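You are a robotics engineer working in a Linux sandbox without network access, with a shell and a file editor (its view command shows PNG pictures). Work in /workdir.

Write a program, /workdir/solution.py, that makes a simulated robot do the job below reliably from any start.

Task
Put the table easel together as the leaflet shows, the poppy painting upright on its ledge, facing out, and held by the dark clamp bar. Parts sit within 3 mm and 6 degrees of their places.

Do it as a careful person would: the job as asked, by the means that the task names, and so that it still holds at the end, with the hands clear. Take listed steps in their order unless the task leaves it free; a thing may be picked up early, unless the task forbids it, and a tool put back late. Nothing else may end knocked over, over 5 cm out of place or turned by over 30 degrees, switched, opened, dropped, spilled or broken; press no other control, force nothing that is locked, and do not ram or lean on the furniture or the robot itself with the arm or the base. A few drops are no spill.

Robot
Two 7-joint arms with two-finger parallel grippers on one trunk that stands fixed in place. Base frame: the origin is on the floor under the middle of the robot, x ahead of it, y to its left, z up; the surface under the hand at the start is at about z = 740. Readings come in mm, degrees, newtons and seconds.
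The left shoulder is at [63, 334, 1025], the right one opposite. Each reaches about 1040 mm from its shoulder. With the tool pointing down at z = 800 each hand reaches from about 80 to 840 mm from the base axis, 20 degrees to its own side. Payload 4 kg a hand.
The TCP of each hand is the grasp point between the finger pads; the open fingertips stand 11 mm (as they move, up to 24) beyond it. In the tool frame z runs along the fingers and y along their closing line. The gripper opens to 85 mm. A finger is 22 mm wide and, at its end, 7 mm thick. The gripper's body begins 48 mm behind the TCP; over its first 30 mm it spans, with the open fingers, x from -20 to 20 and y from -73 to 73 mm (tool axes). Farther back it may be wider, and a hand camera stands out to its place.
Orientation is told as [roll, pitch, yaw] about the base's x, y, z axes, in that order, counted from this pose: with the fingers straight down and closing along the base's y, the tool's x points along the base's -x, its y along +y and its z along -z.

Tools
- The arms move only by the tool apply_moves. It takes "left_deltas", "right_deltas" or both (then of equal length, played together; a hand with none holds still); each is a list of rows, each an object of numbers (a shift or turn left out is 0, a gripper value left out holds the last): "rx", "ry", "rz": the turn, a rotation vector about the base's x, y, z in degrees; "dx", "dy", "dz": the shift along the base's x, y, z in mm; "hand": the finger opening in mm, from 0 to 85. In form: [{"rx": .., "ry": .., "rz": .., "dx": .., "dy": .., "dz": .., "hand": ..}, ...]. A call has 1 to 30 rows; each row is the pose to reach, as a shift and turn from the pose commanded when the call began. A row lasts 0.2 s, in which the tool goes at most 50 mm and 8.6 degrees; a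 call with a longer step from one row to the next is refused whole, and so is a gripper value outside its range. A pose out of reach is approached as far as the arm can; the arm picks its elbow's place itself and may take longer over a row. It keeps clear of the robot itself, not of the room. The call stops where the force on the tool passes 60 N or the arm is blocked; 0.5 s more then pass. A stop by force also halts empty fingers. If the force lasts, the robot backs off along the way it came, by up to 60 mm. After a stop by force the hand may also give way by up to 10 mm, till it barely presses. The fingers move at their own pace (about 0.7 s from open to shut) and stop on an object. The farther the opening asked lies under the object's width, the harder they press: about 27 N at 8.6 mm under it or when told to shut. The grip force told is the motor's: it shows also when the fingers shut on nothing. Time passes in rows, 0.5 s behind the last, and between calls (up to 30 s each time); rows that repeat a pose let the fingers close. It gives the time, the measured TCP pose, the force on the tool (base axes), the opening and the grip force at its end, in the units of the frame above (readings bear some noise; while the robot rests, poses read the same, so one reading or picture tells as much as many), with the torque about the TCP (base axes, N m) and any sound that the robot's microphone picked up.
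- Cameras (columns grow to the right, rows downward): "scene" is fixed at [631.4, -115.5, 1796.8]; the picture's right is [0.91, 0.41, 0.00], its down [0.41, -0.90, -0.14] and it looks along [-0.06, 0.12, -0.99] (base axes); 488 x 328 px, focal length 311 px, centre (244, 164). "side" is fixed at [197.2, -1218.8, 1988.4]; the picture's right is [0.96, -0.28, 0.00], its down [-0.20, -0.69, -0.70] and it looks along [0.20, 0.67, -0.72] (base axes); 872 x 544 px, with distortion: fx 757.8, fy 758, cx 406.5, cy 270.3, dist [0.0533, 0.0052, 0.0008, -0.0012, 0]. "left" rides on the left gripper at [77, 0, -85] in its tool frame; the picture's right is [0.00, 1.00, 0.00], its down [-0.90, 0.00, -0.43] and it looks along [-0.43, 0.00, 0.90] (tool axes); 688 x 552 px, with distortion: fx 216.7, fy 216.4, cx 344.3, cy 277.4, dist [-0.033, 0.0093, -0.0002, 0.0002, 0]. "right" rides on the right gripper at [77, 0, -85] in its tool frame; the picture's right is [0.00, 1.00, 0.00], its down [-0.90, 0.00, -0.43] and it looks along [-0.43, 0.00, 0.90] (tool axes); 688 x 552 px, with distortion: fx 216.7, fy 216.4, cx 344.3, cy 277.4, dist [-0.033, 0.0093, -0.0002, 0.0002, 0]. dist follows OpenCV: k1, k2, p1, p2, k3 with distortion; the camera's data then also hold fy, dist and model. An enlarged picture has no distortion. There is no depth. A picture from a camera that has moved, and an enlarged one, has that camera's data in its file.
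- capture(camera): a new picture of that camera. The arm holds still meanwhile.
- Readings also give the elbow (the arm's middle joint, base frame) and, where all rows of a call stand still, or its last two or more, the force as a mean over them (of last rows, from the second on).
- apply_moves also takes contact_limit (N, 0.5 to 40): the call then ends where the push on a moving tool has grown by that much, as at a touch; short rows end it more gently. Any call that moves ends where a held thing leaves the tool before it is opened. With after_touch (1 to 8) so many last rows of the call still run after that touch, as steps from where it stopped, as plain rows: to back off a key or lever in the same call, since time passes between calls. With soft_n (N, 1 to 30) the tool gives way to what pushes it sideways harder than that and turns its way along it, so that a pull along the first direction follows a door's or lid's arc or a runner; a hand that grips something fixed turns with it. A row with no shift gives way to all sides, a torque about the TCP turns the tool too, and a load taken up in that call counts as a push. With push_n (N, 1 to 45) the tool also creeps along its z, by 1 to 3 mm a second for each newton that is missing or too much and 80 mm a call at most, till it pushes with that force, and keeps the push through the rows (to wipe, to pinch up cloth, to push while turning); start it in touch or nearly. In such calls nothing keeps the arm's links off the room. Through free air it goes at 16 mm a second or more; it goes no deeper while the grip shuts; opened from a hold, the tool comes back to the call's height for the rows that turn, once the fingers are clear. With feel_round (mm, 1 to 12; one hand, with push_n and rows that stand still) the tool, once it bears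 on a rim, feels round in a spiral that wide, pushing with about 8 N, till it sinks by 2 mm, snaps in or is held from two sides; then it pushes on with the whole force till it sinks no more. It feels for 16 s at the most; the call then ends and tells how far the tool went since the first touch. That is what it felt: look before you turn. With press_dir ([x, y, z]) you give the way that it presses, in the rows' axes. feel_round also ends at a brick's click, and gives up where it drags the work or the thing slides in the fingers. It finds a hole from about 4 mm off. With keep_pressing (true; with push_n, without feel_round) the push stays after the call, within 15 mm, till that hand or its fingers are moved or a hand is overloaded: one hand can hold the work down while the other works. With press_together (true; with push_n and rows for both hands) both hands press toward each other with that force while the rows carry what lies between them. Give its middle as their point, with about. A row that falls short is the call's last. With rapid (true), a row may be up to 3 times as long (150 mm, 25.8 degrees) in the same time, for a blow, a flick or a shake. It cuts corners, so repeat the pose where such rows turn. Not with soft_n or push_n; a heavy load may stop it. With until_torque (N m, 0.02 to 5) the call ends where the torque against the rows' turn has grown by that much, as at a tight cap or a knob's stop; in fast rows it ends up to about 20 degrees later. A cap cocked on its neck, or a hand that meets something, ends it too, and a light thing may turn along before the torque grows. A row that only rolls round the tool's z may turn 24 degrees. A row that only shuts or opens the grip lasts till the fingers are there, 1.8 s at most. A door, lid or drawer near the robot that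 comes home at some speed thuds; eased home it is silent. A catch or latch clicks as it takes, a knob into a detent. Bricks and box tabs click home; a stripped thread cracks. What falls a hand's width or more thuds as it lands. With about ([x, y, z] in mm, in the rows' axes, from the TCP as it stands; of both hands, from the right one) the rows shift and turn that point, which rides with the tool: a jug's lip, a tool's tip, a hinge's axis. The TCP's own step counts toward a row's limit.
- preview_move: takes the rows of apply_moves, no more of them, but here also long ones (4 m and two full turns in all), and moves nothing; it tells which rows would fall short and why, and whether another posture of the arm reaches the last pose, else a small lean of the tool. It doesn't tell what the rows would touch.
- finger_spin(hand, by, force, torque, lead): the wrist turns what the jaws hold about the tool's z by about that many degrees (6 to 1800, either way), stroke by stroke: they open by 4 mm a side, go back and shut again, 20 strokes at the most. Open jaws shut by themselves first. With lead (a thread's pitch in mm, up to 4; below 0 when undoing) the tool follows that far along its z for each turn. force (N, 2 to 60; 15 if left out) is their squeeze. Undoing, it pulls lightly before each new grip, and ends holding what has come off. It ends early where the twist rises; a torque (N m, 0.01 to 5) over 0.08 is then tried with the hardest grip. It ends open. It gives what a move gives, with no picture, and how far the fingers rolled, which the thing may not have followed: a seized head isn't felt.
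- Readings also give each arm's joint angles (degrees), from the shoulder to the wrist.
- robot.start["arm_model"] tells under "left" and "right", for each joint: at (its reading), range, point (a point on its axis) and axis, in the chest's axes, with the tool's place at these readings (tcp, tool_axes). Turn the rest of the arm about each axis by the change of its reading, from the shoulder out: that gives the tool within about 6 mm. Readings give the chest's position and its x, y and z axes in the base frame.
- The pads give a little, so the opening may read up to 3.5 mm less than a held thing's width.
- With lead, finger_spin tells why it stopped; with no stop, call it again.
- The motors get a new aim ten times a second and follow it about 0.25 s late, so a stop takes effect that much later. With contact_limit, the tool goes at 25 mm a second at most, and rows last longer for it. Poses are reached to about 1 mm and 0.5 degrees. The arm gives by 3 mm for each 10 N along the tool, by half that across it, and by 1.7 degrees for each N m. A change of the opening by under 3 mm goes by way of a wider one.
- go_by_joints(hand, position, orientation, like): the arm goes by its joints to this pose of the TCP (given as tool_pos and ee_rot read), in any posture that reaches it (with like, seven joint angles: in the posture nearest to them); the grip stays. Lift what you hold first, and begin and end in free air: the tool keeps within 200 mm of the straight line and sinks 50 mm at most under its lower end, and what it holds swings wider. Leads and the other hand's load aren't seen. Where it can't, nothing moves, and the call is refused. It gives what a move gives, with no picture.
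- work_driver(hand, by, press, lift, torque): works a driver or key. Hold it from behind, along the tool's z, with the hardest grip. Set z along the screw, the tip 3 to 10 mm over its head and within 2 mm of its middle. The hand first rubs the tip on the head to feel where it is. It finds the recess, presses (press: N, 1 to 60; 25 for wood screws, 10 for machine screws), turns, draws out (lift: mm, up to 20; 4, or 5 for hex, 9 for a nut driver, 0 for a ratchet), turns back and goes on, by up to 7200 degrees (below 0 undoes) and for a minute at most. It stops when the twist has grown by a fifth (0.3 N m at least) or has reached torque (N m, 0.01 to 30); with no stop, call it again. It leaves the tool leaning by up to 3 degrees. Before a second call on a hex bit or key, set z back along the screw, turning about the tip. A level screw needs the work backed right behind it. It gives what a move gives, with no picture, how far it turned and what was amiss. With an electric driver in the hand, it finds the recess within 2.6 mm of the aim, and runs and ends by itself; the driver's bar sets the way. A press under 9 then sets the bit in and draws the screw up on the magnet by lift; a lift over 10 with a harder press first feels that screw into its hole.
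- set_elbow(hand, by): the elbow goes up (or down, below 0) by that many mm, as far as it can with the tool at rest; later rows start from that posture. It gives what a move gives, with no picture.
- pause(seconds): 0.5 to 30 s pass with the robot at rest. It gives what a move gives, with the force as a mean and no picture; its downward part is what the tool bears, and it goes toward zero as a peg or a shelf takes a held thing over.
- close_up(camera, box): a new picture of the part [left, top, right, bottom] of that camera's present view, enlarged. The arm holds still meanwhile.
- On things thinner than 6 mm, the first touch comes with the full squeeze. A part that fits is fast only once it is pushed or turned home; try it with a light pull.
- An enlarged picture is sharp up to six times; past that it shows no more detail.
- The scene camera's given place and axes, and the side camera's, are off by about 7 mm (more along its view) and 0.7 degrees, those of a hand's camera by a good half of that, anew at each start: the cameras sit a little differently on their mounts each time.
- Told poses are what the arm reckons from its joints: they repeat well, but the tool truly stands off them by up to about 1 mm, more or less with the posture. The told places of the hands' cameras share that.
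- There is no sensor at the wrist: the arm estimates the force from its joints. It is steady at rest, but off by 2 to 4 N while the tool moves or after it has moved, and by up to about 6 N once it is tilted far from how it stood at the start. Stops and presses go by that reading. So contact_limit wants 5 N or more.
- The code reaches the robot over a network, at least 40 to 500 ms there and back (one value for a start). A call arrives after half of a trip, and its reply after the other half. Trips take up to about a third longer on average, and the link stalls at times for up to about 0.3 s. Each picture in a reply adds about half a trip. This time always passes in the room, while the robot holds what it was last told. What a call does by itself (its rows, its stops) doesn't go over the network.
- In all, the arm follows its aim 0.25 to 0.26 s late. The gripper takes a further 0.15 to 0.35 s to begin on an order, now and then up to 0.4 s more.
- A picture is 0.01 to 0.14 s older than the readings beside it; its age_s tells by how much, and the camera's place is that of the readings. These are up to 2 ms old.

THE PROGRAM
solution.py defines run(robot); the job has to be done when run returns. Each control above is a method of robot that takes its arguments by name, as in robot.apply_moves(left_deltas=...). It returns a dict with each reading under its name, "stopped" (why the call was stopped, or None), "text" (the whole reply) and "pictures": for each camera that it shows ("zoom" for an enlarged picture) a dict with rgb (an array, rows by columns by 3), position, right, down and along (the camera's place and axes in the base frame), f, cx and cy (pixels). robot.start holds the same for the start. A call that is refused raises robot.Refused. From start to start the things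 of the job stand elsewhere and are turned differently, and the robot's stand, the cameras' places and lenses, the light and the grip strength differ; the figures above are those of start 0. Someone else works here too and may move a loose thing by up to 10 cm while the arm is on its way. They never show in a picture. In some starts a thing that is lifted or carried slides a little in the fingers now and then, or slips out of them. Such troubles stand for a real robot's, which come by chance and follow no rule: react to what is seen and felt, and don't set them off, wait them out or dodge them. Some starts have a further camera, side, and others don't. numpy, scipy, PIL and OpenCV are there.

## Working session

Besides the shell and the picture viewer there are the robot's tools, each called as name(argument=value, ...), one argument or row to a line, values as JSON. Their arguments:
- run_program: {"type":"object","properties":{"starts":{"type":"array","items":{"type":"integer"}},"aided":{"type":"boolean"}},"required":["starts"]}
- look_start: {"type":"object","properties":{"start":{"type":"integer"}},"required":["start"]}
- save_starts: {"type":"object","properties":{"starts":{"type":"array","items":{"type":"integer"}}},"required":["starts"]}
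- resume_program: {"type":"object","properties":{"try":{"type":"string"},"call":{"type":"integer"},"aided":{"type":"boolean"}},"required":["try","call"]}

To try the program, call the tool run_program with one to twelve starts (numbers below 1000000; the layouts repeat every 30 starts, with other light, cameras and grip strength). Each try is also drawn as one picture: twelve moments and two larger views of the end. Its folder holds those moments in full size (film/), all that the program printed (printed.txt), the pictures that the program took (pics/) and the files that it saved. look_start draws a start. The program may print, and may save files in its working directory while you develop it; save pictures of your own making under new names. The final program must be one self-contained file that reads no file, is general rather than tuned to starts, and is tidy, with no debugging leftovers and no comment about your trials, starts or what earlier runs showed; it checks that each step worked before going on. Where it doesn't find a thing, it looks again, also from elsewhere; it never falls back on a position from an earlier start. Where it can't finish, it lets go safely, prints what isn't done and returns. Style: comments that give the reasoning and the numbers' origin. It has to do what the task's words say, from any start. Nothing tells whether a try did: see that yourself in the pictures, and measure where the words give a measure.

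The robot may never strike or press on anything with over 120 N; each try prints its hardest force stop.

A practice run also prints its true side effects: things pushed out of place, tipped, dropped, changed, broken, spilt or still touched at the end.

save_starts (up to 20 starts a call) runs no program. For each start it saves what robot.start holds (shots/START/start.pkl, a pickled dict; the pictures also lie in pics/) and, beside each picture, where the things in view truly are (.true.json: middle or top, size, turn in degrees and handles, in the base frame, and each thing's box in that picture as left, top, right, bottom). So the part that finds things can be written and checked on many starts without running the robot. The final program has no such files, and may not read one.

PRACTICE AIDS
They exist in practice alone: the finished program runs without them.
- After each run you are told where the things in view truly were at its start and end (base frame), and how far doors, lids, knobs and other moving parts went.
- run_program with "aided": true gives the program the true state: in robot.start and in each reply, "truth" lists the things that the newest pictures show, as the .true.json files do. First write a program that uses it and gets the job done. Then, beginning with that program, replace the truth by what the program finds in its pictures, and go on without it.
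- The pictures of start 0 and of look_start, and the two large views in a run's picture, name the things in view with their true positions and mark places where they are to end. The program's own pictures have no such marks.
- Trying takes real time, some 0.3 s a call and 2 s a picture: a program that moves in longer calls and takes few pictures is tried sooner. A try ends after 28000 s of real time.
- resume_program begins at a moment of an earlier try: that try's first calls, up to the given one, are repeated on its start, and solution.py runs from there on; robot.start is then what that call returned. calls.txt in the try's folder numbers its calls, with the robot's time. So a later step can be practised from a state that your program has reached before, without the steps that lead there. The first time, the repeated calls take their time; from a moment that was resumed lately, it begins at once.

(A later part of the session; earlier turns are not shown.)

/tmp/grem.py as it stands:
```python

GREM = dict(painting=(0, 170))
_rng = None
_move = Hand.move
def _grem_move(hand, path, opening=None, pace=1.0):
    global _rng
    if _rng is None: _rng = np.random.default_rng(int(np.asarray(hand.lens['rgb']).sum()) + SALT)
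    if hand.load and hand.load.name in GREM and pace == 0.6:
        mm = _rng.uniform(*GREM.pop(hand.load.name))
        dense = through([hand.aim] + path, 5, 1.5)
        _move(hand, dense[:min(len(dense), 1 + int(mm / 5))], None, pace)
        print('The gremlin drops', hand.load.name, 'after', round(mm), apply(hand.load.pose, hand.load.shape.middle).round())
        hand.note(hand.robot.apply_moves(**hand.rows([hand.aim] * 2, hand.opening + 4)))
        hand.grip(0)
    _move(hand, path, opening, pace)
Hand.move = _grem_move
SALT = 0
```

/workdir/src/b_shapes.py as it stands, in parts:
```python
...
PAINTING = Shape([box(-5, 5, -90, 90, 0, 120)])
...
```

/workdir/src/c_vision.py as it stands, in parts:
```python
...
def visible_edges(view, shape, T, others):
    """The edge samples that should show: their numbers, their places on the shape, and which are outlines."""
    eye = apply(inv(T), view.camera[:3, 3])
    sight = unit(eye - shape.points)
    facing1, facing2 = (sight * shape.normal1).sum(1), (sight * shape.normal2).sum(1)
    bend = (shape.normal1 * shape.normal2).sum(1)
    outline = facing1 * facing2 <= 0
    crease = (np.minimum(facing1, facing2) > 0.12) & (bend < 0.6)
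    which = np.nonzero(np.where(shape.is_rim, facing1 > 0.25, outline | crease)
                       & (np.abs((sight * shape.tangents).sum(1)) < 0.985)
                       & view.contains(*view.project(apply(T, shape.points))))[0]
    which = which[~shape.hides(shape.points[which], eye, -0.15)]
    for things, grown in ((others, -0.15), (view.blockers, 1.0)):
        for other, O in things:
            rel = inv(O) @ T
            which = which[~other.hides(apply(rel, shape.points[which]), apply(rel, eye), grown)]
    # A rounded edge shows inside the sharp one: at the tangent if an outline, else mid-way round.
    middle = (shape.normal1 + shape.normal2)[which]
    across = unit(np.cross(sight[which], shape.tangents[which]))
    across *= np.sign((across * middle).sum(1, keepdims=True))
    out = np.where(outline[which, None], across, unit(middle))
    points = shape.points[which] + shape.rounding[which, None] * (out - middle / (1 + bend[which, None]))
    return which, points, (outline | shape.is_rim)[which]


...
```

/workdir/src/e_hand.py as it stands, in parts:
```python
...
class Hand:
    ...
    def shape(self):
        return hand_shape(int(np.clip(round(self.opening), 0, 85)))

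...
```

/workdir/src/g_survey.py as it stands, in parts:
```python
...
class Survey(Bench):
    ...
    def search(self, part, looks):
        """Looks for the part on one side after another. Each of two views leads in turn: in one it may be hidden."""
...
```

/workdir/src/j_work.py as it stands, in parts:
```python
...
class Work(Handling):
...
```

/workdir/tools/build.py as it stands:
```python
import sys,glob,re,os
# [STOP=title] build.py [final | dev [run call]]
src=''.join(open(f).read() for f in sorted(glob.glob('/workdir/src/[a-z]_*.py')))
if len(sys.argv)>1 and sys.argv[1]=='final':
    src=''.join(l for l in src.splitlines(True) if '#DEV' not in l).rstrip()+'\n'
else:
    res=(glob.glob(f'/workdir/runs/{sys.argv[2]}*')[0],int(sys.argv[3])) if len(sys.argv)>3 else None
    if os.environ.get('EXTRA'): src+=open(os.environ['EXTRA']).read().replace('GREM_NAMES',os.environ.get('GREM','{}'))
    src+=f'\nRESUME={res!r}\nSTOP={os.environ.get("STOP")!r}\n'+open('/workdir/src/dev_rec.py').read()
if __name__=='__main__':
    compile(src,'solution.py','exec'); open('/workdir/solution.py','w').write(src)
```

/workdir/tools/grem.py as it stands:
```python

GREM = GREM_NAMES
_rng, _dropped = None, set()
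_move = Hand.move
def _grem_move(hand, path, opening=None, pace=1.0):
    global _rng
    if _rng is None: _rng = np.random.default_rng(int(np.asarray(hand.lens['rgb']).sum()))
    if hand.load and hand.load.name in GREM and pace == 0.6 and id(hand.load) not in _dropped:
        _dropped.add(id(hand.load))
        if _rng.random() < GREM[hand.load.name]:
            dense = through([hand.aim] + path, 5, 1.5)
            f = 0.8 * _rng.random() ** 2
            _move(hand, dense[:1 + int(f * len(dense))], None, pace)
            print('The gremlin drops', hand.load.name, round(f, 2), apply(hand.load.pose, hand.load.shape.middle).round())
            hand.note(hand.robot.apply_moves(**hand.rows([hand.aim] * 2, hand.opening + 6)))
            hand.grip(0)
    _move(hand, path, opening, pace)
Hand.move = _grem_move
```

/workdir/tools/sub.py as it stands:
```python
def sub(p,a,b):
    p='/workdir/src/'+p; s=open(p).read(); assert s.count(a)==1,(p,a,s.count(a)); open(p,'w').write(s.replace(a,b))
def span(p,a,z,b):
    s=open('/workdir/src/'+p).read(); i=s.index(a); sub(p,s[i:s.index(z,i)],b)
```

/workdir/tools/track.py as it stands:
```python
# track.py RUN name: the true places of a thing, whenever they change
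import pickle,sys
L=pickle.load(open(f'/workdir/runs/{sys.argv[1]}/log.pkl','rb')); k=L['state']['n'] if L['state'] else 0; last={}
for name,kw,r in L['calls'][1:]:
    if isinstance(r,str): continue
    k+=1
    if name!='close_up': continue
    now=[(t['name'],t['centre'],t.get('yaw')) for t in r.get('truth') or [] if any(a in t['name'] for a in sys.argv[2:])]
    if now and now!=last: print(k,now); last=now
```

View /workdir/v/r_262_measure.png

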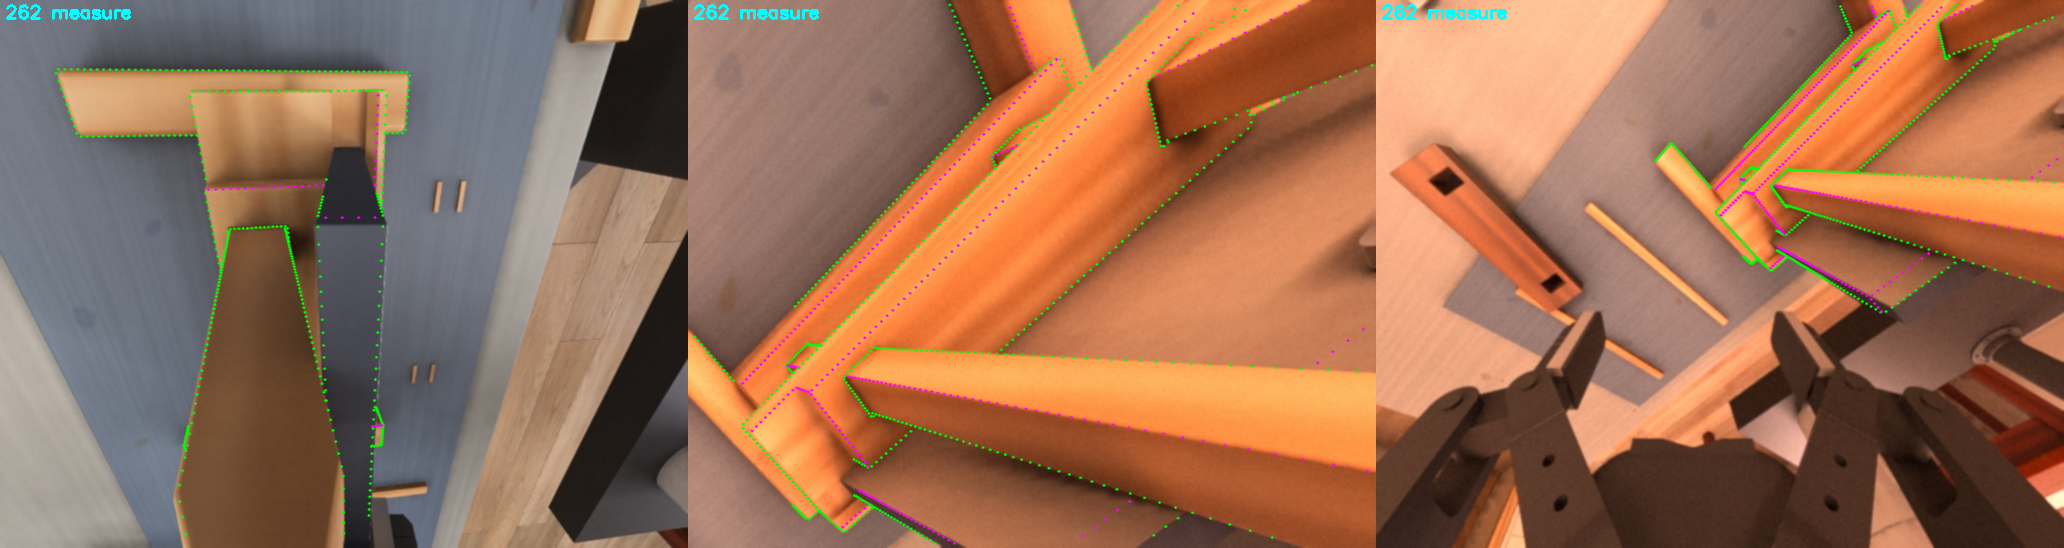

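```bash
cd /workdir && export OMP_NUM_THREADS=1; cat src/g_survey.py; cat > /tmp/pa.py <<'E'
_ve=visible_edges
def visible_edges(view,shape,T,others):
    w,p,o=_ve(view,shape,T,others)
    return w,p,o|(shape is PAINTING)
E
cat > /tmp/p0.py <<'E'
pass
E
cat > tools/pfit.sh <<'E'
# pfit.sh patch runs...: the painting's fits from its step on
p=$1; shift
for r in "$@"; do
 n=$(grep -B400 -m1 "^front painting" runs/$r/dev.txt | grep CHECKPOINT | tail -1 | cut -d' ' -f2)
 echo -n "$r "; PATCH=$p timeout 250 python3 tools/replay.py $r from=$n lax 2>&1 | grep -E "painting \[.*err|differs" | python3 -c "
import sys,re,numpy as np
o=[]
for l in sys.stdin:
    m=re.search(r'\((\S+), (\d+)\) err \[(.*?)\]',l)
    o.append(f'{m[1]}/{np.linalg.norm(np.array(m[3].split(),float)):.1f}' if m else 'X')
print(*o)"
done
E
R=$(cd runs; ls -d 053_*); (bash tools/pfit.sh /tmp/p0.py $R > /tmp/a0.txt &  bash tools/pfit.sh /tmp/pa.py $R > /tmp/a1.txt; wait); paste -d'\n' /tmp/a0.txt /tmp/a1.txt
```

```text
# ---------------------------------------------------------------------------
# Finding things
# ---------------------------------------------------------------------------

LEVEL = [0.1, 0.1]  # doubt in roll and pitch for what stands on the table
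LARGE_SQUARE, SMALL_SQUARE = 240, 130  # mm from a searched square's middle to its sides

# The sides on which a part may rest, the usual one first.
ON_SIDE, ON_END = [turn(y=90), turn(y=-90)], [turn(x=-90), turn(x=90)]
STANCES = {BASE: [np.eye(4)], POST: [ON_END[0], ON_SIDE[0]], PEG: [np.eye(4), ON_END[0]],
           LEDGE: [np.eye(4), *ON_SIDE, turn(x=180), *ON_END], CLAMP: [np.eye(4), *ON_SIDE, turn(x=180), *ON_END],
           RAIL: [np.eye(4), ON_SIDE[0], ON_END[0]],
           PAINTING: [np.eye(4), ON_SIDE[0], turn(y=65), turn(x=20) @ ON_SIDE[0], turn(y=30), ON_END[0]]}


def doubt(T, shift_mm, tilt, yaw):
    """Deviations in a part's own axes, from those about the level and the upright axes."""
    return np.r_[[shift_mm] * 3, np.where(np.abs(T[2, :3]) > 0.7, yaw, tilt)]


class Survey(Bench):
    def spot_base(self, views, area):
        """Roughly, with the cameras as told. Gives whether the base is in the views."""
        sightings = [fit([view], [Guess(BASE, T, [15, 15, 8, *LEVEL, 5], BASE.middle)], [], 8)[0]
                     for view in views for T in likely_poses([view], BASE, np.eye(4), area, [], 4)]
        best = best_of(seen for seen in sightings if seen.support > SEEN and seen.samples > 150)
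        log('base', [(round(float(s.support), 2), int(s.samples)) for s in sightings], best and best.pose[:3, 3])  #DEV
        if best:
            self.base.pose = facing_robot(best.pose)
        return best is not None

    def find_base(self, views):
        """In the views at hand, else from other places high above the table."""
        area = apply(shift(z=self.board.pose[2, 3]), box(200, 800, -300, 300, 0, 0))  # where both hands reach
        if self.spot_base(views, area):
            return
        for x, hand in itertools.product((450, 600), self.hands):
            self.park(self.other(hand))
            self.face(hand, np.array([x, 0, area[0, 2]]), [(90 * hand.side, 75)], 450)
            if self.spot_base([self.view(hand, area)], area):
                return
        raise Impasse("the easel's base isn't to be seen")

    def calibrate(self, hand, earlier):
        """Views of the base with the hand turned and leaning in different ways tell how its camera sits.

        Gives those views, or none if they don't agree, as when the base was moved meanwhile.
        """
        self.park(self.other(hand))
        views, outer = [], 90 * hand.side
        # From 270 mm the hand stays clear of the board, and a mm still spans more than a pixel.
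        for azimuth, elevation, roll in ((outer, 40, 0), (180, 50, 180), (-outer, 50, 180), (0, 85, 0)):
            middle = apply(self.base.pose, BASE.middle)
            sights = [(azimuth, min(90, elevation + more)) for more in (0, 15, 30)]
            if self.face(hand, middle, sights[:2], 270, [roll]) or self.face(hand, middle, sights[2:], 270, [roll]):
                views.append(self.view(hand, apply(self.base.pose, BASE.corners), 50))
        # Each view is first brought onto the base by itself: in the joint fit it might catch the wrong edges.
        rough = Guess(BASE, self.base.pose, [10, 10, 10, 1, 1, 3], BASE.middle)
        for view, seen in [(view, locate([view], rough, [])) for view in views]:
            view.jitter = gap(view.camera, rough.pose @ inv(seen.pose) @ view.camera)
            view.place()
        guesses, hands = [rough._replace(doubt=[10, 10, 10, *LEVEL, 3])], self.hands[:1 + bool(earlier)]
        self.base.pose = fit(earlier + views, guesses, [], 4, hands)[0].pose
        guesses = [Guess(BASE, self.base.pose, [0.1] * 6, BASE.middle)]
        DEV.show('calib')  #DEV
        supports = [fit([view], guesses, [], 1)[0].support for view in earlier + views]
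        log('calib', hand.name, gap(MOUNT, hand.mount), self.base.pose[:3, 3], np.array(supports))  #DEV
        return views if len(views) > 2 and min(supports) > SEEN else []

    def look_down(self, spot, half, sights):
        """Two views from above of the square that reaches half mm around a spot of the board, and its corners."""
        hand = self.hands[int(spot[1] > 0)]
        hand = self.other(hand) if hand.load else hand
        self.park(self.other(hand))
        middle = self.board.pose @ shift(*spot)
        views = []
        for azimuth, elevation in sights:
            self.face(hand, middle[:3, 3], [(azimuth, elevation), (azimuth, elevation + 8)], 400, [90, -90])
            views.append(self.view(hand, apply(middle, box(-half, half, -0.8 * half, 0.8 * half, 0, 0))))
        return views, apply(middle, box(-half, half, -half, half, 0, 0))

    def align_board(self, views):
        guess = Guess(BOARD, self.board.pose, [15, 15, 0.01, 0.01, 0.01, 3], BOARD.middle)
        seen = fit(views, [guess], self.things([self.board]), 16)[0]
        log('board', seen.pose[:3, 3], round(seen.support, 2), seen.samples)  #DEV
        if seen.support > SEEN:
            self.board.pose = seen.pose

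    def review(self, views, parts):
        """Brings the loose parts in the views up to date. Gives whether one isn't borne out, and so is missing."""
        for part in parts:
            if not part.fitted and all(hand.load is not part for hand in self.hands):
                guess = Guess(part.shape, part.pose, doubt(part.pose, 1, 1, 2), part.shape.middle)
                seen = locate(views, guess, self.things([part]))
                DEV.compare(part, seen, 'review')  #DEV
                if seen.samples > 100:
                    part.pose = seen.pose if seen.support > SEEN else None
        self.settle()
        return any(part.pose is None for part in parts)

    def sunk(self, shape, T):
        """How deep a part at T would reach into the board or the table.

        The table may end 30 mm before the board, so the front half of a slanting part may hang lower there.
        """
        x = apply(inv(self.board.pose) @ T, shape.cloud)[:, 0]
        points = apply(T, shape.cloud[x > min(BOARD.corners[:, 0].min() - 30, x.mean())])
        return (self.floor(points) - points[:, 2]).max()

    def at_rest(self, shape, T):
        """Mends what views from above tell poorly: a part doesn't sink in, and one that is all but level is level."""
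        middle = shift(*apply(T, shape.middle))
        level = middle @ turn(*onto(T[:3, :3] @ upper_axis(T), Z)) @ inv(middle) @ T
        if np.abs(apply(level, shape.corners) - apply(T, shape.corners))[:, 2].max() < 3:  # on a batten it is 4 mm
            T = level
        return shift(z=max(0, self.sunk(shape, T))) @ T

    def sightings(self, part, stance, views, area):
        """Where the views show the part resting on that side. Among so many poses, chance ones reach 0.8."""
        known, centre = self.things([part]), shift(*part.shape.middle)
        for T in likely_poses(views, part.shape, stance, area, known, 4):
            part.pose = T
            self.settle()  # what is fitted on the base hides some of it
            guess, others = Guess(part.shape, T, doubt(T, 8, 10, 6), part.shape.middle), self.things([part])
            seen = fit(views, [guess], others, 8)[0]
            if seen.support > 0.55:
                seen = locate(views, guess._replace(pose=seen.pose, doubt=guess.doubt / 2), others)
                T = self.at_rest(part.shape, seen.pose)
                rests = fit(views, [guess._replace(pose=T, doubt=doubt(T, 0.5, 0.7, 2))], others, 2)[0]
                # Any corner of a sheet bears out half a part: what lies out of frame counts against it.
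                points = apply(rests.pose, part.shape.points)
                framed = np.mean([view.contains(*view.project(points)) for view in views])
                log('   framed', round(framed, 2), round((seen.support + rests.support) / 2, 2))  #DEV
                seen = rests._replace(support=(seen.support + rests.support) / 2 - (1 - framed) / 4)
            # It has to rest on something without reaching into it, and be neither its twin nor part of the leaflet.
            room = min(-self.sunk(part.shape, seen.pose), *(clearance(part.shape, seen.pose, *each) for each in known))
            twin = any(shape is part.shape and apart(P @ centre, seen.pose @ centre)[0] < 10 for shape, P in known)
            middle = apply(inv(self.board.pose) @ seen.pose, part.shape.middle)
            printed = middle[2] > 25 and middle[0] > LEAFLET.corners[:, 0].min()
            log('   cand', part.name, apply(seen.pose, part.shape.middle), round(seen.support, 2), seen.samples, round(room, 1))  #DEV
            if seen.support > 0.8 and seen.samples > 100 and abs(room) < 4 and not twin and not printed:
                yield seen

    def search(self, part, looks):
        """Looks for the part on one side after another. Each of two views leads in turn: in one it may be hidden."""
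        best = None
        for stance, order in itertools.product(STANCES[part.shape], (1, -1)):
            seen = best_of(seen for views, area in looks for seen in self.sightings(part, stance, views[::order], area))
            if seen and (not best or seen.support > best.support + 0.03):
                best = seen
            if best and best.support > 0.87:
                break
        part.pose = best and best.pose
        self.settle()
        DEV.compare(part, best, 'found')  #DEV

    def missing(self, half):
        """The parts to look for in squares of that size: a peg shows well enough only in the small ones."""
        return [part for part in self.parts
                if part.pose is None and not part.fitted and (part.shape is PEG) == (half == SMALL_SQUARE)]

    def look_over(self, spots, half, sights):
        looks = [self.look_down(spot, half, sights) for spot in spots]
        views = [view for pair, _ in looks for view in pair]
        known = [part for part in self.parts[1:] if part.pose is not None]
        self.align_board(views)
        for part in self.missing(half):  # first, as it may cover a known one
            self.search(part, looks)
        if self.review(views, known):
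            for part in self.missing(half):
                self.search(part, looks)
        DEV.scene(views, self)  #DEV

    def find_missing(self, near=None, sights=((180, 78), (0, 78))):
        """Looks over stretch after stretch, first around the point given, until all parts are known."""
        # The board's two halves; the pegs' cradles; all of the board and what lies beside it.
        rounds = [([(-20, -220), (-20, 220)], LARGE_SQUARE), ([(-100, 0)], SMALL_SQUARE),
                  ([(0, -400), (0, 0), (0, 400)], LARGE_SQUARE)]
        grid = [(x, y) for x in (-100, 100) for y in (-300, -100, 100, 300)]
        if near is not None:
            near = apply(inv(self.board.pose), near)[:2]
            rounds = [([near], LARGE_SQUARE), ([near], SMALL_SQUARE)] + rounds
            grid.sort(key=lambda spot: np.linalg.norm(spot - near))
        for k, (spots, half) in enumerate(rounds + [([spot], SMALL_SQUARE) for spot in grid]):
            if k == 0 or self.missing(half):
                self.look_over(spots, half, sights)
        # Of two like parts, the left one goes to the left.
        for left, right in (self.posts, self.pegs):
            if not left.fitted and all(hand.load is None for hand in self.hands) and right.pose is not None:
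                if left.pose is None or left.pose[1, 3] < right.pose[1, 3]:
                    left.pose, right.pose = right.pose, left.pose

    def survey(self):
        blockers = [(hand.shape, hand.at) for hand in self.hands]
        self.find_base([View(hand.lens, hand, blockers) for hand in self.hands])
        self.board.pose = self.base.pose  # the base is set out in the board's middle
        for _ in range(3):
            views = self.calibrate(self.hands[0], [])
            if views and self.calibrate(self.hands[1], views):
                break
            for hand in self.hands:
                hand.mount = MOUNT
            self.find_base([])
        else:
            raise Impasse("the views of the base don't agree")
        self.board.pose = levelled(self.board.pose, self.base.pose[2, 3])
        self.find_missing()


053_start155 1.0/0.4 0.93/0.6 0.91/0.4 1.0/1.1 1.0/1.0 0.99/0.8 0.99/0.7
053_start155 1.0/0.4 0.93/0.6 0.92/0.5 1.0/1.1 1.0/1.0 0.99/0.8 0.99/0.6
053_start156 1.0/1.6 0.99/1.3 0.99/0.6 0.99/0.7 0.96/1.2 0.95/0.7 1.0/0.8
053_start156 1.0/1.6 0.99/1.2 0.99/0.6 0.99/0.6 0.97/1.2 0.96/0.7 0.99/0.8
053_start157 1.0/1.1 0.94/0.6 0.98/1.0 0.99/0.6 0.99/0.5 0.98/1.1 0.94/0.2
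053_start157 1.0/1.1 0.9/0.7 0.98/1.0 0.99/0.7 1.0/0.4 0.98/1.2 0.95/0.3
053_start158 0.99/1.2 0.95/1.2 0.97/1.3 0.99/1.5 1.0/1.6 1.0/1.2 0.98/1.2
053_start158 1.0/1.2 0.95/1.2 0.99/1.3 0.99/1.5 1.0/1.5 1.0/1.2 0.99/1.1
053_start159 1.0/2.9 0.92/1.9 0.88/1.6 0.98/1.5 0.99/7.7 0.99/0.9 1.0/1.6 0.98/1.8 0.97/1.3 0.99/1.2
053_start159 1.0/2.9 0.93/1.8 0.9/1.5 0.98/1.5 0.94/1.6 X
053_start160 1.0/1.6 0.89/0.7 0.98/0.5 1.0/0.9 1.0/1.3 0.99/0.9 0.95/0.4
053_start160 1.0/1.6 0.89/0.7 0.98/0.5 1.0/0.9 0.99/1.2 0.99/0.9 0.96/0.5
053_start161 1.0/1.5 0.96/1.5 1.0/1.7 0.98/1.6 0.98/1.8 0.92/1.5 0.87/1.4
053_start161 1.0/1.5 0.96/1.5 1.0/1.8 0.99/1.5 0.99/1.8 0.94/1.6 0.89/1.3
053_start162 0.98/0.4 0.89/0.4 0.96/0.3 0.97/0.3 1.0/0.7 1.0/0.3 0.99/0.2
053_start162 0.99/0.4 0.9/0.4 0.97/0.3 0.98/0.4 1.0/0.6 1.0/0.3 0.99/0.3
053_start163 1.0/1.9 0.94/1.6 0.95/1.3 1.0/1.3 0.97/1.4 0.96/1.5 0.99/1.3
053_start163 1.0/1.9 0.94/2.1 X
053_start164 1.0/0.6 0.88/0.8 1.0/1.4 0.99/1.1 1.0/1.2 0.97/0.9 0.97/1.0
053_start164 1.0/0.6 0.85/0.6 1.0/1.3 0.99/1.0 1.0/1.1 0.97/0.9 0.98/1.0
053_start165 0.99/1.4 0.9/1.1 0.98/1.0 0.99/1.0 1.0/1.5 0.96/0.8 0.95/0.8
053_start165 0.99/1.4 0.91/1.1 0.98/0.8 1.0/1.0 1.0/1.2 0.98/0.9 0.96/0.6
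053_start166 1.0/0.4 0.97/0.3 0.99/0.8 0.98/1.1 0.98/2.1 0.97/0.2 0.97/0.8
053_start166 1.0/0.4 0.97/0.3 1.0/0.7 0.99/1.1 0.93/2.1 0.98/0.1 0.98/0.8
```

```bash
cd /workdir && export OMP_NUM_THREADS=1; python3 - <<'E'
exec(open('tools/sub.py').read())
sub('c_vision.py','''    return which, points, (outline | shape.is_rim)[which]
''','''    # Between its pale faces and its slate sides, the painting's creases stand out as well as an outline.
    return which, points, (outline | shape.is_rim | (shape is PAINTING))[which]
''')
E
cat > /tmp/ps.py <<'E'
_se=Work.search
def _s(w,part,looks):
    _se(w,part,looks)
    if part is w.painting: raise SystemExit
Work.search=_s
E
f(){ for r in "$@"; do echo "$r $(grep -m1 'found painting' runs/$r/dev.txt | sed 's/.*(/(/') -> $(PATCH=/tmp/ps.py timeout 250 python3 tools/replay.py $r lax 2>&1 | grep -E 'found painting|differs' | sed 's/.*(/(/')"; done; }
(f 053_start155 053_start156 053_start157 053_start158 053_start159 050_start134 > /tmp/a0.txt & f 053_start161 053_start162 053_start163 053_start164 053_start165 053_start166 > /tmp/a1.txt; wait); cat /tmp/a0.txt /tmp/a1.txt
```

```text
053_start155 (0.94, 396) err [-0.22  0.3   0.56] -> (0.95, 468) err [-0.21  0.3   0.59]
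053_start156 (0.97, 398) err [ 0.24 -0.25  1.52] -> (0.97, 470) err [ 0.26 -0.25  1.54]
053_start157 (0.93, 446) err [-1.13  0.42 -0.13] -> (0.94, 518) err [-1.12  0.41 -0.06]
053_start158 (0.93, 447) err [0.12 0.97 1.67] -> (0.94, 519) err [0.13 0.97 1.71]
053_start159 (0.91, 398) err [2.16 1.49 1.76] -> (0.92, 470) err [2.17 1.49 1.78]
050_start134 (0.92, 396) err [-0.21 -0.29  0.64] -> (0.93, 468) err [-0.2  -0.28  0.69]
053_start161 (0.97, 446) err [-0.64  0.04  1.74] -> (0.97, 518) err [-0.64  0.05  1.75]
053_start162 (0.89, 447) err [0.37 0.71 0.9 ] -> (0.9, 519) err [0.38 0.71 0.98]
053_start163 (0.96, 447) err [0.05 1.8  1.15] -> (0.97, 519) err [0.05 1.81 1.16]
053_start164 (0.95, 446) err [-0.14 -0.29  0.98] -> (0.96, 518) err [-0.13 -0.29  0.99]
053_start165 (0.96, 446) err [-0.42  0.13  1.18] -> (0.97, 518) err [-0.42  0.14  1.2 ]
053_start166 (0.95, 396) err [0.2  0.15 0.61] -> (0.95, 467) err [0.21 0.15 0.63]
```

```bash
cd /workdir && EXTRA=tools/grem.py GREM="{'painting':0.6}" python3 tools/build.py dev
```

```text
(no output)
```

run_program(
  starts=[167,168,169,170,171,172,173,174,175,176,177,178],
  aided=true,
)

```text
start 167: the program ran to its end; ended at 706 s after 380 calls; force stops 0; side effects: none; picture: runs/054_start167/film.png
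truly, at the start (base frame, mm): easel post middle [470.0, 269.0, 763.0], turned 86.0 degrees; easel peg middle [465.0, 66.0, 755.0], turned -164.0 degrees; easel post middle [470.0, -239.0, 763.0], turned 93.0 degrees; easel peg middle [465.0, -36.0, 755.0], turned -164.0 degrees; easel ledge middle [542.0, 270.0, 770.0], turned -90.0 degrees; poppy painting middle [615.0, -225.0, 808.0], turned -90.0 degrees; dark clamp bar middle [698.0, 306.0, 759.0], turned -158.0 degrees; easel top rail middle [533.0, -282.0, 762.0], turned 105.0 degrees; easel base middle [575.0, 15.0, 767.0], turned -90.0 degrees; table easel drawing board middle [570.0, 15.0, 751.0], turned -90.0 degrees; table easel leaflet middle [865.0, -60.0, 873.0], turned -82.0 degrees
truly, at the end (base frame, mm): easel post middle [574.0, 78.0, 881.0], turned 90.0 degrees; easel peg middle [576.0, 86.0, 813.0], turned 165.0 degrees; easel post middle [574.0, -42.0, 881.0], turned 90.0 degrees; easel peg middle [576.0, -51.0, 813.0], turned 13.0 degrees; easel ledge middle [559.0, 18.0, 834.0], turned -90.0 degrees; poppy painting middle [548.0, 19.0, 893.0], turned -90.0 degrees; dark clamp bar middle [567.0, 18.0, 960.0], turned -90.0 degrees; easel top rail middle [573.0, 18.0, 999.0], turned 90.0 degrees
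The gremlin drops painting 0.07 [ 611. -225.  903.]
The painting: it slipped out of the fingers.
The easel is together and has been checked.
cpu 190 real 1448

start 168: the program ran to its end; ended at 667 s after 353 calls; force stops 0; side effects: none; picture: runs/054_start168/film.png
truly, at the start (base frame, mm): easel post middle [370.0, 319.0, 763.0], turned 88.0 degrees; easel peg middle [365.0, 116.0, 755.0], turned -164.0 degrees; easel post middle [370.0, -189.0, 763.0], turned 92.0 degrees; easel peg middle [365.0, 14.0, 755.0], turned -164.0 degrees; easel ledge middle [442.0, 320.0, 770.0], turned -90.0 degrees; poppy painting middle [515.0, -175.0, 808.0], turned -90.0 degrees; dark clamp bar middle [563.0, 371.0, 763.0], turned 67.0 degrees; easel top rail middle [478.0, -157.0, 755.0], turned 93.0 degrees; easel base middle [475.0, 65.0, 767.0], turned -90.0 degrees; table easel drawing board middle [470.0, 65.0, 751.0], turned -90.0 degrees
truly, at the end (base frame, mm): easel post middle [472.0, 126.0, 881.0], turned 90.0 degrees; easel peg middle [474.0, 135.0, 813.0], turned 165.0 degrees; easel post middle [473.0, 6.0, 881.0], turned 90.0 degrees; easel peg middle [474.0, -2.0, 813.0], turned 15.0 degrees; easel ledge middle [458.0, 66.0, 834.0], turned -90.0 degrees; poppy painting middle [447.0, 66.0, 893.0], turned -90.0 degrees; dark clamp bar middle [466.0, 66.0, 960.0], turned -90.0 degrees; easel top rail middle [471.0, 66.0, 999.0], turned 90.0 degrees
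The easel is together and has been checked.
cpu 149 real 1375

start 169: the program ran to its end; ended at 787 s after 391 calls; force stops 0; side effects: none; picture: runs/054_start169/film.png
truly, at the start (base frame, mm): easel post middle [470.0, 219.0, 763.0], turned 86.0 degrees; easel peg middle [465.0, 16.0, 755.0], turned -164.0 degrees; easel post middle [470.0, -289.0, 763.0], turned 93.0 degrees; easel peg middle [465.0, -86.0, 755.0], turned -164.0 degrees; easel ledge middle [542.0, 220.0, 770.0], turned -90.0 degrees; poppy painting middle [615.0, -275.0, 808.0], turned -90.0 degrees; dark clamp bar middle [696.0, 173.0, 759.0], turned 94.0 degrees; easel top rail middle [550.0, -267.0, 763.0], turned -91.0 degrees; easel base middle [575.0, -35.0, 767.0], turned -90.0 degrees; table easel drawing board middle [570.0, -35.0, 751.0], turned -90.0 degrees
truly, at the end (base frame, mm): easel post middle [574.0, 27.0, 881.0], turned 90.0 degrees; easel peg middle [575.0, 36.0, 813.0], turned 167.0 degrees; easel post middle [574.0, -93.0, 881.0], turned 90.0 degrees; easel peg middle [575.0, -102.0, 813.0], turned 14.0 degrees; easel ledge middle [559.0, -33.0, 834.0], turned -90.0 degrees; poppy painting middle [548.0, -33.0, 893.0], turned -90.0 degrees; dark clamp bar middle [567.0, -33.0, 960.0], turned -90.0 degrees; easel top rail middle [572.0, -33.0, 999.0], turned -90.0 degrees
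The gremlin drops painting 0.78 [ 488.  -32. 1081.]
The painting: it slipped out of the fingers.
The easel is together and has been checked.
cpu 185 real 1508

start 170: the program ran to its end; ended at 781 s after 374 calls; force stops 0; side effects: none; picture: runs/054_start170/film.png
truly, at the start (base frame, mm): easel post middle [470.0, 269.0, 763.0], turned 82.0 degrees; easel peg middle [465.0, 66.0, 755.0], turned -164.0 degrees; easel post middle [470.0, -239.0, 763.0], turned 97.0 degrees; easel peg middle [465.0, -36.0, 755.0], turned -164.0 degrees; easel ledge middle [542.0, 270.0, 770.0], turned -90.0 degrees; poppy painting middle [615.0, -225.0, 808.0], turned -90.0 degrees; dark clamp bar middle [691.0, 347.0, 759.0], turned 104.0 degrees; easel top rail middle [678.0, -211.0, 755.0], turned -68.0 degrees; easel base middle [575.0, 15.0, 767.0], turned -90.0 degrees; table easel drawing board middle [570.0, 15.0, 751.0], turned -90.0 degrees; table easel leaflet middle [879.0, 123.0, 873.0], turned -98.0 degrees
truly, at the end (base frame, mm): easel post middle [575.0, 75.0, 881.0], turned 90.0 degrees; easel peg middle [577.0, 83.0, 813.0], turned 166.0 degrees; easel post middle [575.0, -45.0, 881.0], turned 90.0 degrees; easel peg middle [576.0, -54.0, 813.0], turned 14.0 degrees; easel ledge middle [560.0, 14.0, 834.0], turned -90.0 degrees; poppy painting middle [549.0, 15.0, 893.0], turned -90.0 degrees; dark clamp bar middle [568.0, 15.0, 960.0], turned -90.0 degrees; easel top rail middle [574.0, 15.0, 999.0], turned -91.0 degrees
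The painting: it slipped out of the fingers.
The easel is together and has been checked.
cpu 161 real 1456

start 171: the program ran to its end; ended at 764 s after 376 calls; force stops 0; side effects: none; picture: runs/054_start171/film.png
truly, at the start (base frame, mm): easel post middle [370.0, 269.0, 763.0], turned 86.0 degrees; easel peg middle [365.0, 66.0, 755.0], turned -164.0 degrees; easel post middle [370.0, -239.0, 763.0], turned 94.0 degrees; easel peg middle [365.0, -36.0, 755.0], turned -164.0 degrees; easel ledge middle [442.0, 270.0, 770.0], turned -90.0 degrees; poppy painting middle [515.0, -225.0, 808.0], turned -90.0 degrees; dark clamp bar middle [597.0, 314.0, 759.0], turned 42.0 degrees; easel top rail middle [447.0, -205.0, 761.0], turned -80.0 degrees; easel base middle [475.0, 15.0, 767.0], turned -90.0 degrees; table easel drawing board middle [470.0, 15.0, 751.0], turned -90.0 degrees; table easel leaflet middle [789.0, -3.0, 873.0], turned -81.0 degrees
truly, at the end (base frame, mm): easel post middle [474.0, 76.0, 881.0], turned 90.0 degrees; easel peg middle [475.0, 85.0, 813.0], turned 166.0 degrees; easel post middle [474.0, -44.0, 881.0], turned 90.0 degrees; easel peg middle [475.0, -53.0, 813.0], turned 14.0 degrees; easel ledge middle [459.0, 16.0, 834.0], turned -90.0 degrees; poppy painting middle [448.0, 16.0, 893.0], turned -90.0 degrees; dark clamp bar middle [467.0, 16.0, 960.0], turned -90.0 degrees; easel top rail middle [472.0, 16.0, 999.0], turned -91.0 degrees
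The gremlin drops painting 0.32 [ 515. -223. 1072.]
The painting: it slipped out of the fingers.
The easel is together and has been checked.
cpu 157 real 1439

start 172: the program ran to its end; ended at 886 s after 395 calls; force stops 0; side effects: none; picture: runs/054_start172/film.png
truly, at the start (base frame, mm): easel post middle [370.0, 269.0, 763.0], turned 80.0 degrees; easel peg middle [365.0, 66.0, 755.0], turned -164.0 degrees; easel post middle [370.0, -239.0, 763.0], turned 99.0 degrees; easel peg middle [365.0, -36.0, 755.0], turned -164.0 degrees; easel ledge middle [489.0, 353.0, 769.0], turned -100.0 degrees; poppy painting middle [515.0, -225.0, 808.0], turned -90.0 degrees; dark clamp bar middle [601.0, 234.0, 759.0], turned 101.0 degrees; easel top rail middle [430.0, -235.0, 763.0], turned -90.0 degrees; easel base middle [475.0, 15.0, 767.0], turned -90.0 degrees; table easel drawing board middle [470.0, 15.0, 751.0], turned -90.0 degrees
truly, at the end (base frame, mm): easel post middle [473.0, 76.0, 881.0], turned 90.0 degrees; easel peg middle [475.0, 84.0, 813.0], turned 166.0 degrees; easel post middle [473.0, -44.0, 881.0], turned 90.0 degrees; easel peg middle [475.0, -53.0, 813.0], turned 13.0 degrees; easel ledge middle [458.0, 16.0, 834.0], turned -90.0 degrees; poppy painting middle [448.0, 16.0, 893.0], turned -90.0 degrees; dark clamp bar middle [466.0, 16.0, 960.0], turned -90.0 degrees; easel top rail middle [472.0, 16.0, 999.0], turned 90.0 degrees
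The gremlin drops painting 0.05 [ 515. -224.  892.]
The painting: it slipped out of the fingers.
The easel is together and has been checked.
cpu 265 real 1676

start 173: the program ran to its end; ended at 713 s after 354 calls; force stops 0; side effects: none; picture: runs/054_start173/film.png
truly, at the start (base frame, mm): easel post middle [420.0, 369.0, 763.0], turned 86.0 degrees; easel peg middle [415.0, 166.0, 755.0], turned -164.0 degrees; easel post middle [420.0, -139.0, 763.0], turned 94.0 degrees; easel peg middle [415.0, 64.0, 755.0], turned -164.0 degrees; easel ledge middle [492.0, 370.0, 770.0], turned -90.0 degrees; poppy painting middle [565.0, -125.0, 808.0], turned -90.0 degrees; dark clamp bar middle [639.0, 450.0, 763.0], turned 133.0 degrees; easel top rail middle [352.0, -151.0, 747.0], turned 87.0 degrees; easel base middle [525.0, 115.0, 767.0], turned -90.0 degrees; table easel drawing board middle [520.0, 115.0, 751.0], turned -90.0 degrees
truly, at the end (base frame, mm): easel post middle [524.0, 175.0, 881.0], turned 90.0 degrees; easel peg middle [526.0, 183.0, 813.0], turned 166.0 degrees; easel post middle [524.0, 54.0, 881.0], turned 90.0 degrees; easel peg middle [525.0, 46.0, 813.0], turned 13.0 degrees; easel ledge middle [509.0, 115.0, 834.0], turned -90.0 degrees; poppy painting middle [498.0, 115.0, 893.0], turned -90.0 degrees; dark clamp bar middle [517.0, 115.0, 960.0], turned -90.0 degrees; easel top rail middle [522.0, 115.0, 999.0], turned -90.0 degrees; easel base middle [525.0, 114.0, 767.0], turned -90.0 degrees
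The easel is together and has been checked.
cpu 153 real 1400

start 174: the program ran to its end; ended at 734 s after 404 calls; force stops 0; side effects: none; picture: runs/054_start174/film.png
truly, at the start (base frame, mm): easel post middle [470.0, 169.0, 763.0], turned 83.0 degrees; easel peg middle [465.0, -34.0, 755.0], turned -164.0 degrees; easel post middle [470.0, -339.0, 763.0], turned 96.0 degrees; easel peg middle [465.0, -136.0, 755.0], turned -164.0 degrees; easel ledge middle [542.0, 170.0, 770.0], turned -90.0 degrees; poppy painting middle [615.0, -325.0, 808.0], turned -90.0 degrees; dark clamp bar middle [688.0, 193.0, 759.0], turned 176.0 degrees; easel top rail middle [653.0, -300.0, 755.0], turned 95.0 degrees; easel base middle [575.0, -85.0, 767.0], turned -90.0 degrees; table easel drawing board middle [570.0, -85.0, 751.0], turned -90.0 degrees
truly, at the end (base frame, mm): easel post middle [574.0, -24.0, 881.0], turned 90.0 degrees; easel peg middle [575.0, -16.0, 813.0], turned 165.0 degrees; easel post middle [574.0, -144.0, 881.0], turned 90.0 degrees; easel peg middle [575.0, -153.0, 813.0], turned 13.0 degrees; easel ledge middle [559.0, -84.0, 834.0], turned -90.0 degrees; poppy painting middle [548.0, -85.0, 893.0], turned -90.0 degrees; dark clamp bar middle [567.0, -84.0, 960.0], turned -90.0 degrees; easel top rail middle [572.0, -84.0, 999.0], turned 90.0 degrees
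The right post: it slipped out of the fingers.
The right post: it slipped out of the fingers.
The easel is together and has been checked.
cpu 278 real 1552

start 175: the program ran to its end; ended at 812 s after 395 calls; force stops 0; side effects: none; picture: runs/054_start175/film.png
truly, at the start (base frame, mm): easel post middle [320.0, 319.0, 763.0], turned 87.0 degrees; easel peg middle [315.0, 116.0, 755.0], turned -164.0 degrees; easel post middle [320.0, -189.0, 763.0], turned 92.0 degrees; easel peg middle [315.0, 14.0, 755.0], turned -164.0 degrees; easel ledge middle [392.0, 320.0, 770.0], turned -90.0 degrees; poppy painting middle [465.0, -175.0, 808.0], turned -90.0 degrees; dark clamp bar middle [525.0, 305.0, 761.0], turned 121.0 degrees; easel top rail middle [414.0, -223.0, 759.0], turned -87.0 degrees; easel base middle [425.0, 65.0, 767.0], turned -90.0 degrees; table easel drawing board middle [420.0, 65.0, 751.0], turned -90.0 degrees; table easel leaflet middle [735.0, 108.0, 873.0], turned -84.0 degrees
truly, at the end (base frame, mm): easel post middle [423.0, 123.0, 881.0], turned 91.0 degrees; easel peg middle [424.0, 131.0, 813.0], turned 167.0 degrees; easel post middle [424.0, 3.0, 881.0], turned 91.0 degrees; easel peg middle [425.0, -6.0, 813.0], turned 16.0 degrees; easel ledge middle [408.0, 62.0, 834.0], turned -89.0 degrees; poppy painting middle [398.0, 63.0, 893.0], turned -89.0 degrees; dark clamp bar middle [416.0, 63.0, 960.0], turned -89.0 degrees; easel top rail middle [422.0, 63.0, 999.0], turned -89.0 degrees
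The left post: it slipped out of the fingers.
The left post: it slipped out of the fingers.
The easel is together and has been checked.
cpu 162 real 1502

start 176: the program ran to its end; ended at 615 s after 307 calls; force stops 0; side effects: none; picture: runs/054_start176/film.png
truly, at the start (base frame, mm): easel post middle [470.0, 319.0, 763.0], turned 85.0 degrees; easel peg middle [465.0, 116.0, 755.0], turned -164.0 degrees; easel post middle [470.0, -189.0, 763.0], turned 94.0 degrees; easel peg middle [465.0, 14.0, 755.0], turned -164.0 degrees; easel ledge middle [551.0, 354.0, 770.0], turned 90.0 degrees; poppy painting middle [615.0, -175.0, 808.0], turned -90.0 degrees; dark clamp bar middle [638.0, 292.0, 763.0], turned 92.0 degrees; easel top rail middle [696.0, -224.0, 755.0], turned 48.0 degrees; easel base middle [575.0, 65.0, 767.0], turned -90.0 degrees; table easel drawing board middle [570.0, 65.0, 751.0], turned -90.0 degrees
truly, at the end (base frame, mm): easel post middle [574.0, 125.0, 881.0], turned 90.0 degrees; easel peg middle [575.0, 133.0, 813.0], turned 162.0 degrees; easel post middle [574.0, 4.0, 881.0], turned 90.0 degrees; easel peg middle [575.0, -3.0, 814.0], turned 15.0 degrees; easel ledge middle [559.0, 65.0, 834.0], turned -90.0 degrees; poppy painting middle [579.0, -152.0, 808.0], turned -90.0 degrees; dark clamp bar middle [638.0, 292.0, 763.0], turned 92.0 degrees; easel top rail middle [696.0, -224.0, 755.0], turned 48.0 degrees
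rm finds no way back.
The painting: the right arm finds no way back.
The painting: the right arm finds no way back.
The painting: the right arm finds no way back.
The painting: the right arm finds no way back.
The painting: the right arm finds no way back.
The painting: the right arm finds no way back.
The painting: the right arm finds no way back.
The painting: the right arm finds no way back.
Not done: painting, clamp bar, top rail (10 tries at the painting came to nothing).
cpu 161 real 1268

start 177: the program ran to its end; ended at 832 s after 415 calls; force stops 0; side effects: none; picture: runs/054_start177/film.png
truly, at the start (base frame, mm): easel post middle [470.0, 219.0, 763.0], turned 87.0 degrees; easel peg middle [465.0, 16.0, 755.0], turned -164.0 degrees; easel post middle [470.0, -289.0, 763.0], turned 92.0 degrees; easel peg middle [465.0, -86.0, 755.0], turned -164.0 degrees; easel ledge middle [542.0, 220.0, 770.0], turned -90.0 degrees; poppy painting middle [615.0, -275.0, 808.0], turned -90.0 degrees; dark clamp bar middle [685.0, 255.0, 759.0], turned -168.0 degrees; easel top rail middle [532.0, -382.0, 760.0], turned -90.0 degrees; easel base middle [575.0, -35.0, 767.0], turned -90.0 degrees; table easel drawing board middle [570.0, -35.0, 751.0], turned -90.0 degrees
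truly, at the end (base frame, mm): easel post middle [575.0, 26.0, 881.0], turned 90.0 degrees; easel peg middle [576.0, 34.0, 813.0], turned 166.0 degrees; easel post middle [575.0, -94.0, 881.0], turned 90.0 degrees; easel peg middle [576.0, -103.0, 813.0], turned 14.0 degrees; easel ledge middle [560.0, -35.0, 834.0], turned -90.0 degrees; poppy painting middle [549.0, -35.0, 893.0], turned -90.0 degrees; dark clamp bar middle [567.0, -34.0, 960.0], turned -90.0 degrees; easel top rail middle [573.0, -34.0, 999.0], turned -90.0 degrees
The gremlin drops painting 0.13 [ 609. -274.  943.]
The painting: it slipped out of the fingers.
The painting: the painting isn't to be seen where it should be.
The easel is together and has been checked.
cpu 203 real 1582

start 178: the program ran to its end; ended at 582 s after 301 calls; force stops 0; side effects: none; picture: runs/054_start178/film.png
truly, at the start (base frame, mm): easel post middle [370.0, 269.0, 763.0], turned 94.0 degrees; easel peg middle [365.0, 66.0, 755.0], turned -164.0 degrees; easel post middle [370.0, -239.0, 763.0], turned 87.0 degrees; easel peg middle [365.0, -36.0, 755.0], turned -164.0 degrees; easel ledge middle [442.0, 270.0, 770.0], turned -90.0 degrees; poppy painting middle [515.0, -225.0, 808.0], turned -90.0 degrees; dark clamp bar middle [532.0, 270.0, 763.0], turned -90.0 degrees; easel top rail middle [308.0, -21.0, 752.0], turned 83.0 degrees; easel base middle [475.0, 15.0, 767.0], turned -90.0 degrees; table easel drawing board middle [470.0, 15.0, 751.0], turned -90.0 degrees; table easel leaflet middle [744.0, 66.0, 873.0], turned -90.0 degrees
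truly, at the end (base frame, mm): easel post middle [473.0, 76.0, 881.0], turned 90.0 degrees; easel peg middle [474.0, 84.0, 813.0], turned 166.0 degrees; easel post middle [474.0, -45.0, 881.0], turned 90.0 degrees; easel peg middle [474.0, -52.0, 813.0], turned 13.0 degrees; easel ledge middle [458.0, 16.0, 834.0], turned -90.0 degrees; poppy painting middle [437.0, -199.0, 760.0], turned -92.0 degrees; dark clamp bar middle [532.0, 270.0, 763.0], turned -90.0 degrees; easel top rail middle [308.0, -21.0, 752.0], turned 83.0 degrees
The painting: it slipped out of the fingers.
The painting: it slipped out of the fingers.
The painting: there is no way to take it.
The end: no way to take it
cpu 259 real 1415
```

```bash
cd /workdir && export OMP_NUM_THREADS=1; awk '/^INSPECT ledge/{f=1} f' runs/054_start176/dev.txt | grep -vE "\] (base|post|ledge|peg) " | head -40 | cut -c1-190; python3 tools/track.py 054_start176 painting
```

```text
INSPECT ledge 287 (array([ 0.67,  0.18, -0.57,  0.03, -2.78,  0.15]), np.True_)
CHECKPOINT 287 cpu 147
   #288 t=574.1 l apply [561.0, 206.6, 943.6] [0.3, -30.2, -91.0] F [-0.1, -0.7, -0.6] o 73.4 0.1 J [14, 35, 29, 88, -48, 74, -57] 
   #290 t=578.5 r apply [441.7, -252.6, 908.4] [7.2, 0.0, -89.9] F [0.0, 1.0, 0.2] o 85.0 0.1 J [-24, 24, -48, 114, 29, 45, 49] 
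front painting [ 615.12 -174.91  808.55] [ 0.13 -0.12  0.05] (1.0, 219) err [0.12 0.09 0.55]
poppies 0.3198213672277568 70.23308270676692
   #293 t=582.6 l apply [441.1, 405.8, 1088.3] [-0.1, -0.2, -134.9] F [0.3, -1.7, 0.2] o 73.4 0.1 J [15, 11, 33, 87, -6, 83, -26] 
   #294 t=584.3 l apply [441.2, 405.8, 1088.2] [-0.1, -0.2, -134.9] F [-0.1, -0.6, 0.0] o 85.3 0.0 J [15, 11, 33, 87, -6, 83, -26] 
   #296 t=592.8 r apply [614.8, -197.5, 927.8] [-0.1, -15.1, 90.4] F [-1.0, 1.5, 0.9] o 24.5 0.2 J [2, 39, -4, 73, -13, 65, -90] 
grasp painting 3 6 4
pick painting [ 614.97 -174.18  808.72] [-0.25 -0.03  0.13] (0.93, 184) err [-0.03  0.82  0.72]
   #298 t=595.3 r apply [614.6, -192.0, 913.1] [-0.1, -15.1, 90.4] F [-1.9, 1.5, 2.2] o 24.5 0.0 J [3, 40, -4, 74, -13, 63, -90] 
   #299 t=598.0 r apply [614.6, -180.3, 869.8] [-0.1, -15.1, 90.4] F [-2.2, 1.4, 1.8] o 24.5 0.1 J [3, 43, -5, 77, -13, 57, -90] {'contact_limit': 10}
   #300 t=599.8 r apply [614.5, -180.6, 870.2] [0.0, -14.7, 90.3] F [-0.5, 2.6, 1.3] o 10.1 36.1 J [4, 43, -5, 77, -12, 57, -91] 
   #301 t=602.1 r apply [614.7, -180.3, 914.9] [0.0, -14.7, 90.3] F [-0.9, 0.3, -0.4] o 10.1 36.0 J [4, 40, -4, 73, -12, 64, -92] 
   #303 t=606.4 r apply [578.6, -157.8, 1159.8] [0.9, -14.9, 90.0] F [-1.5, 1.5, 0.3] o 10.1 36.0 J [8, 32, -3, 42, -13, 102, -104] 
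The gremlin drops painting 0.41 [ 578. -152. 1098.]
   #304 t=608.4 r apply [578.7, -157.9, 1159.7] [0.9, -14.9, 89.9] F [-2.1, 0.9, 0.5] o 16.6 0.0 J [8, 32, -3, 42, -13, 102, -104]  heard: thud
   #305 t=610.3 r apply [578.7, -157.9, 1159.6] [0.9, -14.9, 89.9] F [-1.7, 0.9, 0.5] o 0.0 26.2 J [8, 32, -3, 42, -13, 102, -104] 
The painting: it slipped out of the fingers.
   #306 t=612.2 r apply [578.7, -157.9, 1159.6] [0.9, -14.9, 89.9] F [-1.5, 1.3, 0.4] o 10.1 0.1 J [8, 32, -3, 42, -13, 102, -104] 
   #307 t=614.7 r apply [579.5, -173.2, 1217.1] [0.9, -14.9, 89.9] F [-1.9, 1.7, 2.0] o 10.1 0.1 J [3, 39, -24, 20, 1, 117, -111] 
posture change right 0.0008759810422311662 [-22.91  11.48 -14.77  86.18   2.93  82.7   98.05]
The painting: the right arm finds no way back.
posture change right 0.0008759810422311662 [-22.91  11.48 -14.77  86.18   2.93  82.7   98.05]
The painting: the right arm finds no way back.
posture change right 0.0008759810422311662 [-22.91  11.48 -14.77  86.18   2.93  82.7   98.05]
The painting: the right arm finds no way back.
posture change right 0.0008759810422311662 [-22.91  11.48 -14.77  86.18   2.93  82.7   98.05]
The painting: the right arm finds no way back.
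posture change right 0.0008759810422311662 [-22.91  11.48 -14.77  86.18   2.93  82.7   98.05]
The painting: the right arm finds no way back.
posture change right 0.0008759810422311662 [-22.91  11.48 -14.77  86.18   2.93  82.7   98.05]
The painting: the right arm finds no way back.
posture change right 0.0008759810422311662 [-22.91  11.48 -14.77  86.18   2.93  82.7   98.05]
The painting: the right arm finds no way back.
posture change right 0.0008759810422311662 [-22.91  11.48 -14.77  86.18   2.93  82.7   98.05]
The painting: the right arm finds no way back.
posture change right 0.0008759810422311662 [-22.91  11.48 -14.77  86.18   2.93  82.7   98.05]
The painting: the right arm finds no way back.
6 [('poppy painting', [615.0, -175.0, 808.0], -90.0)]
```

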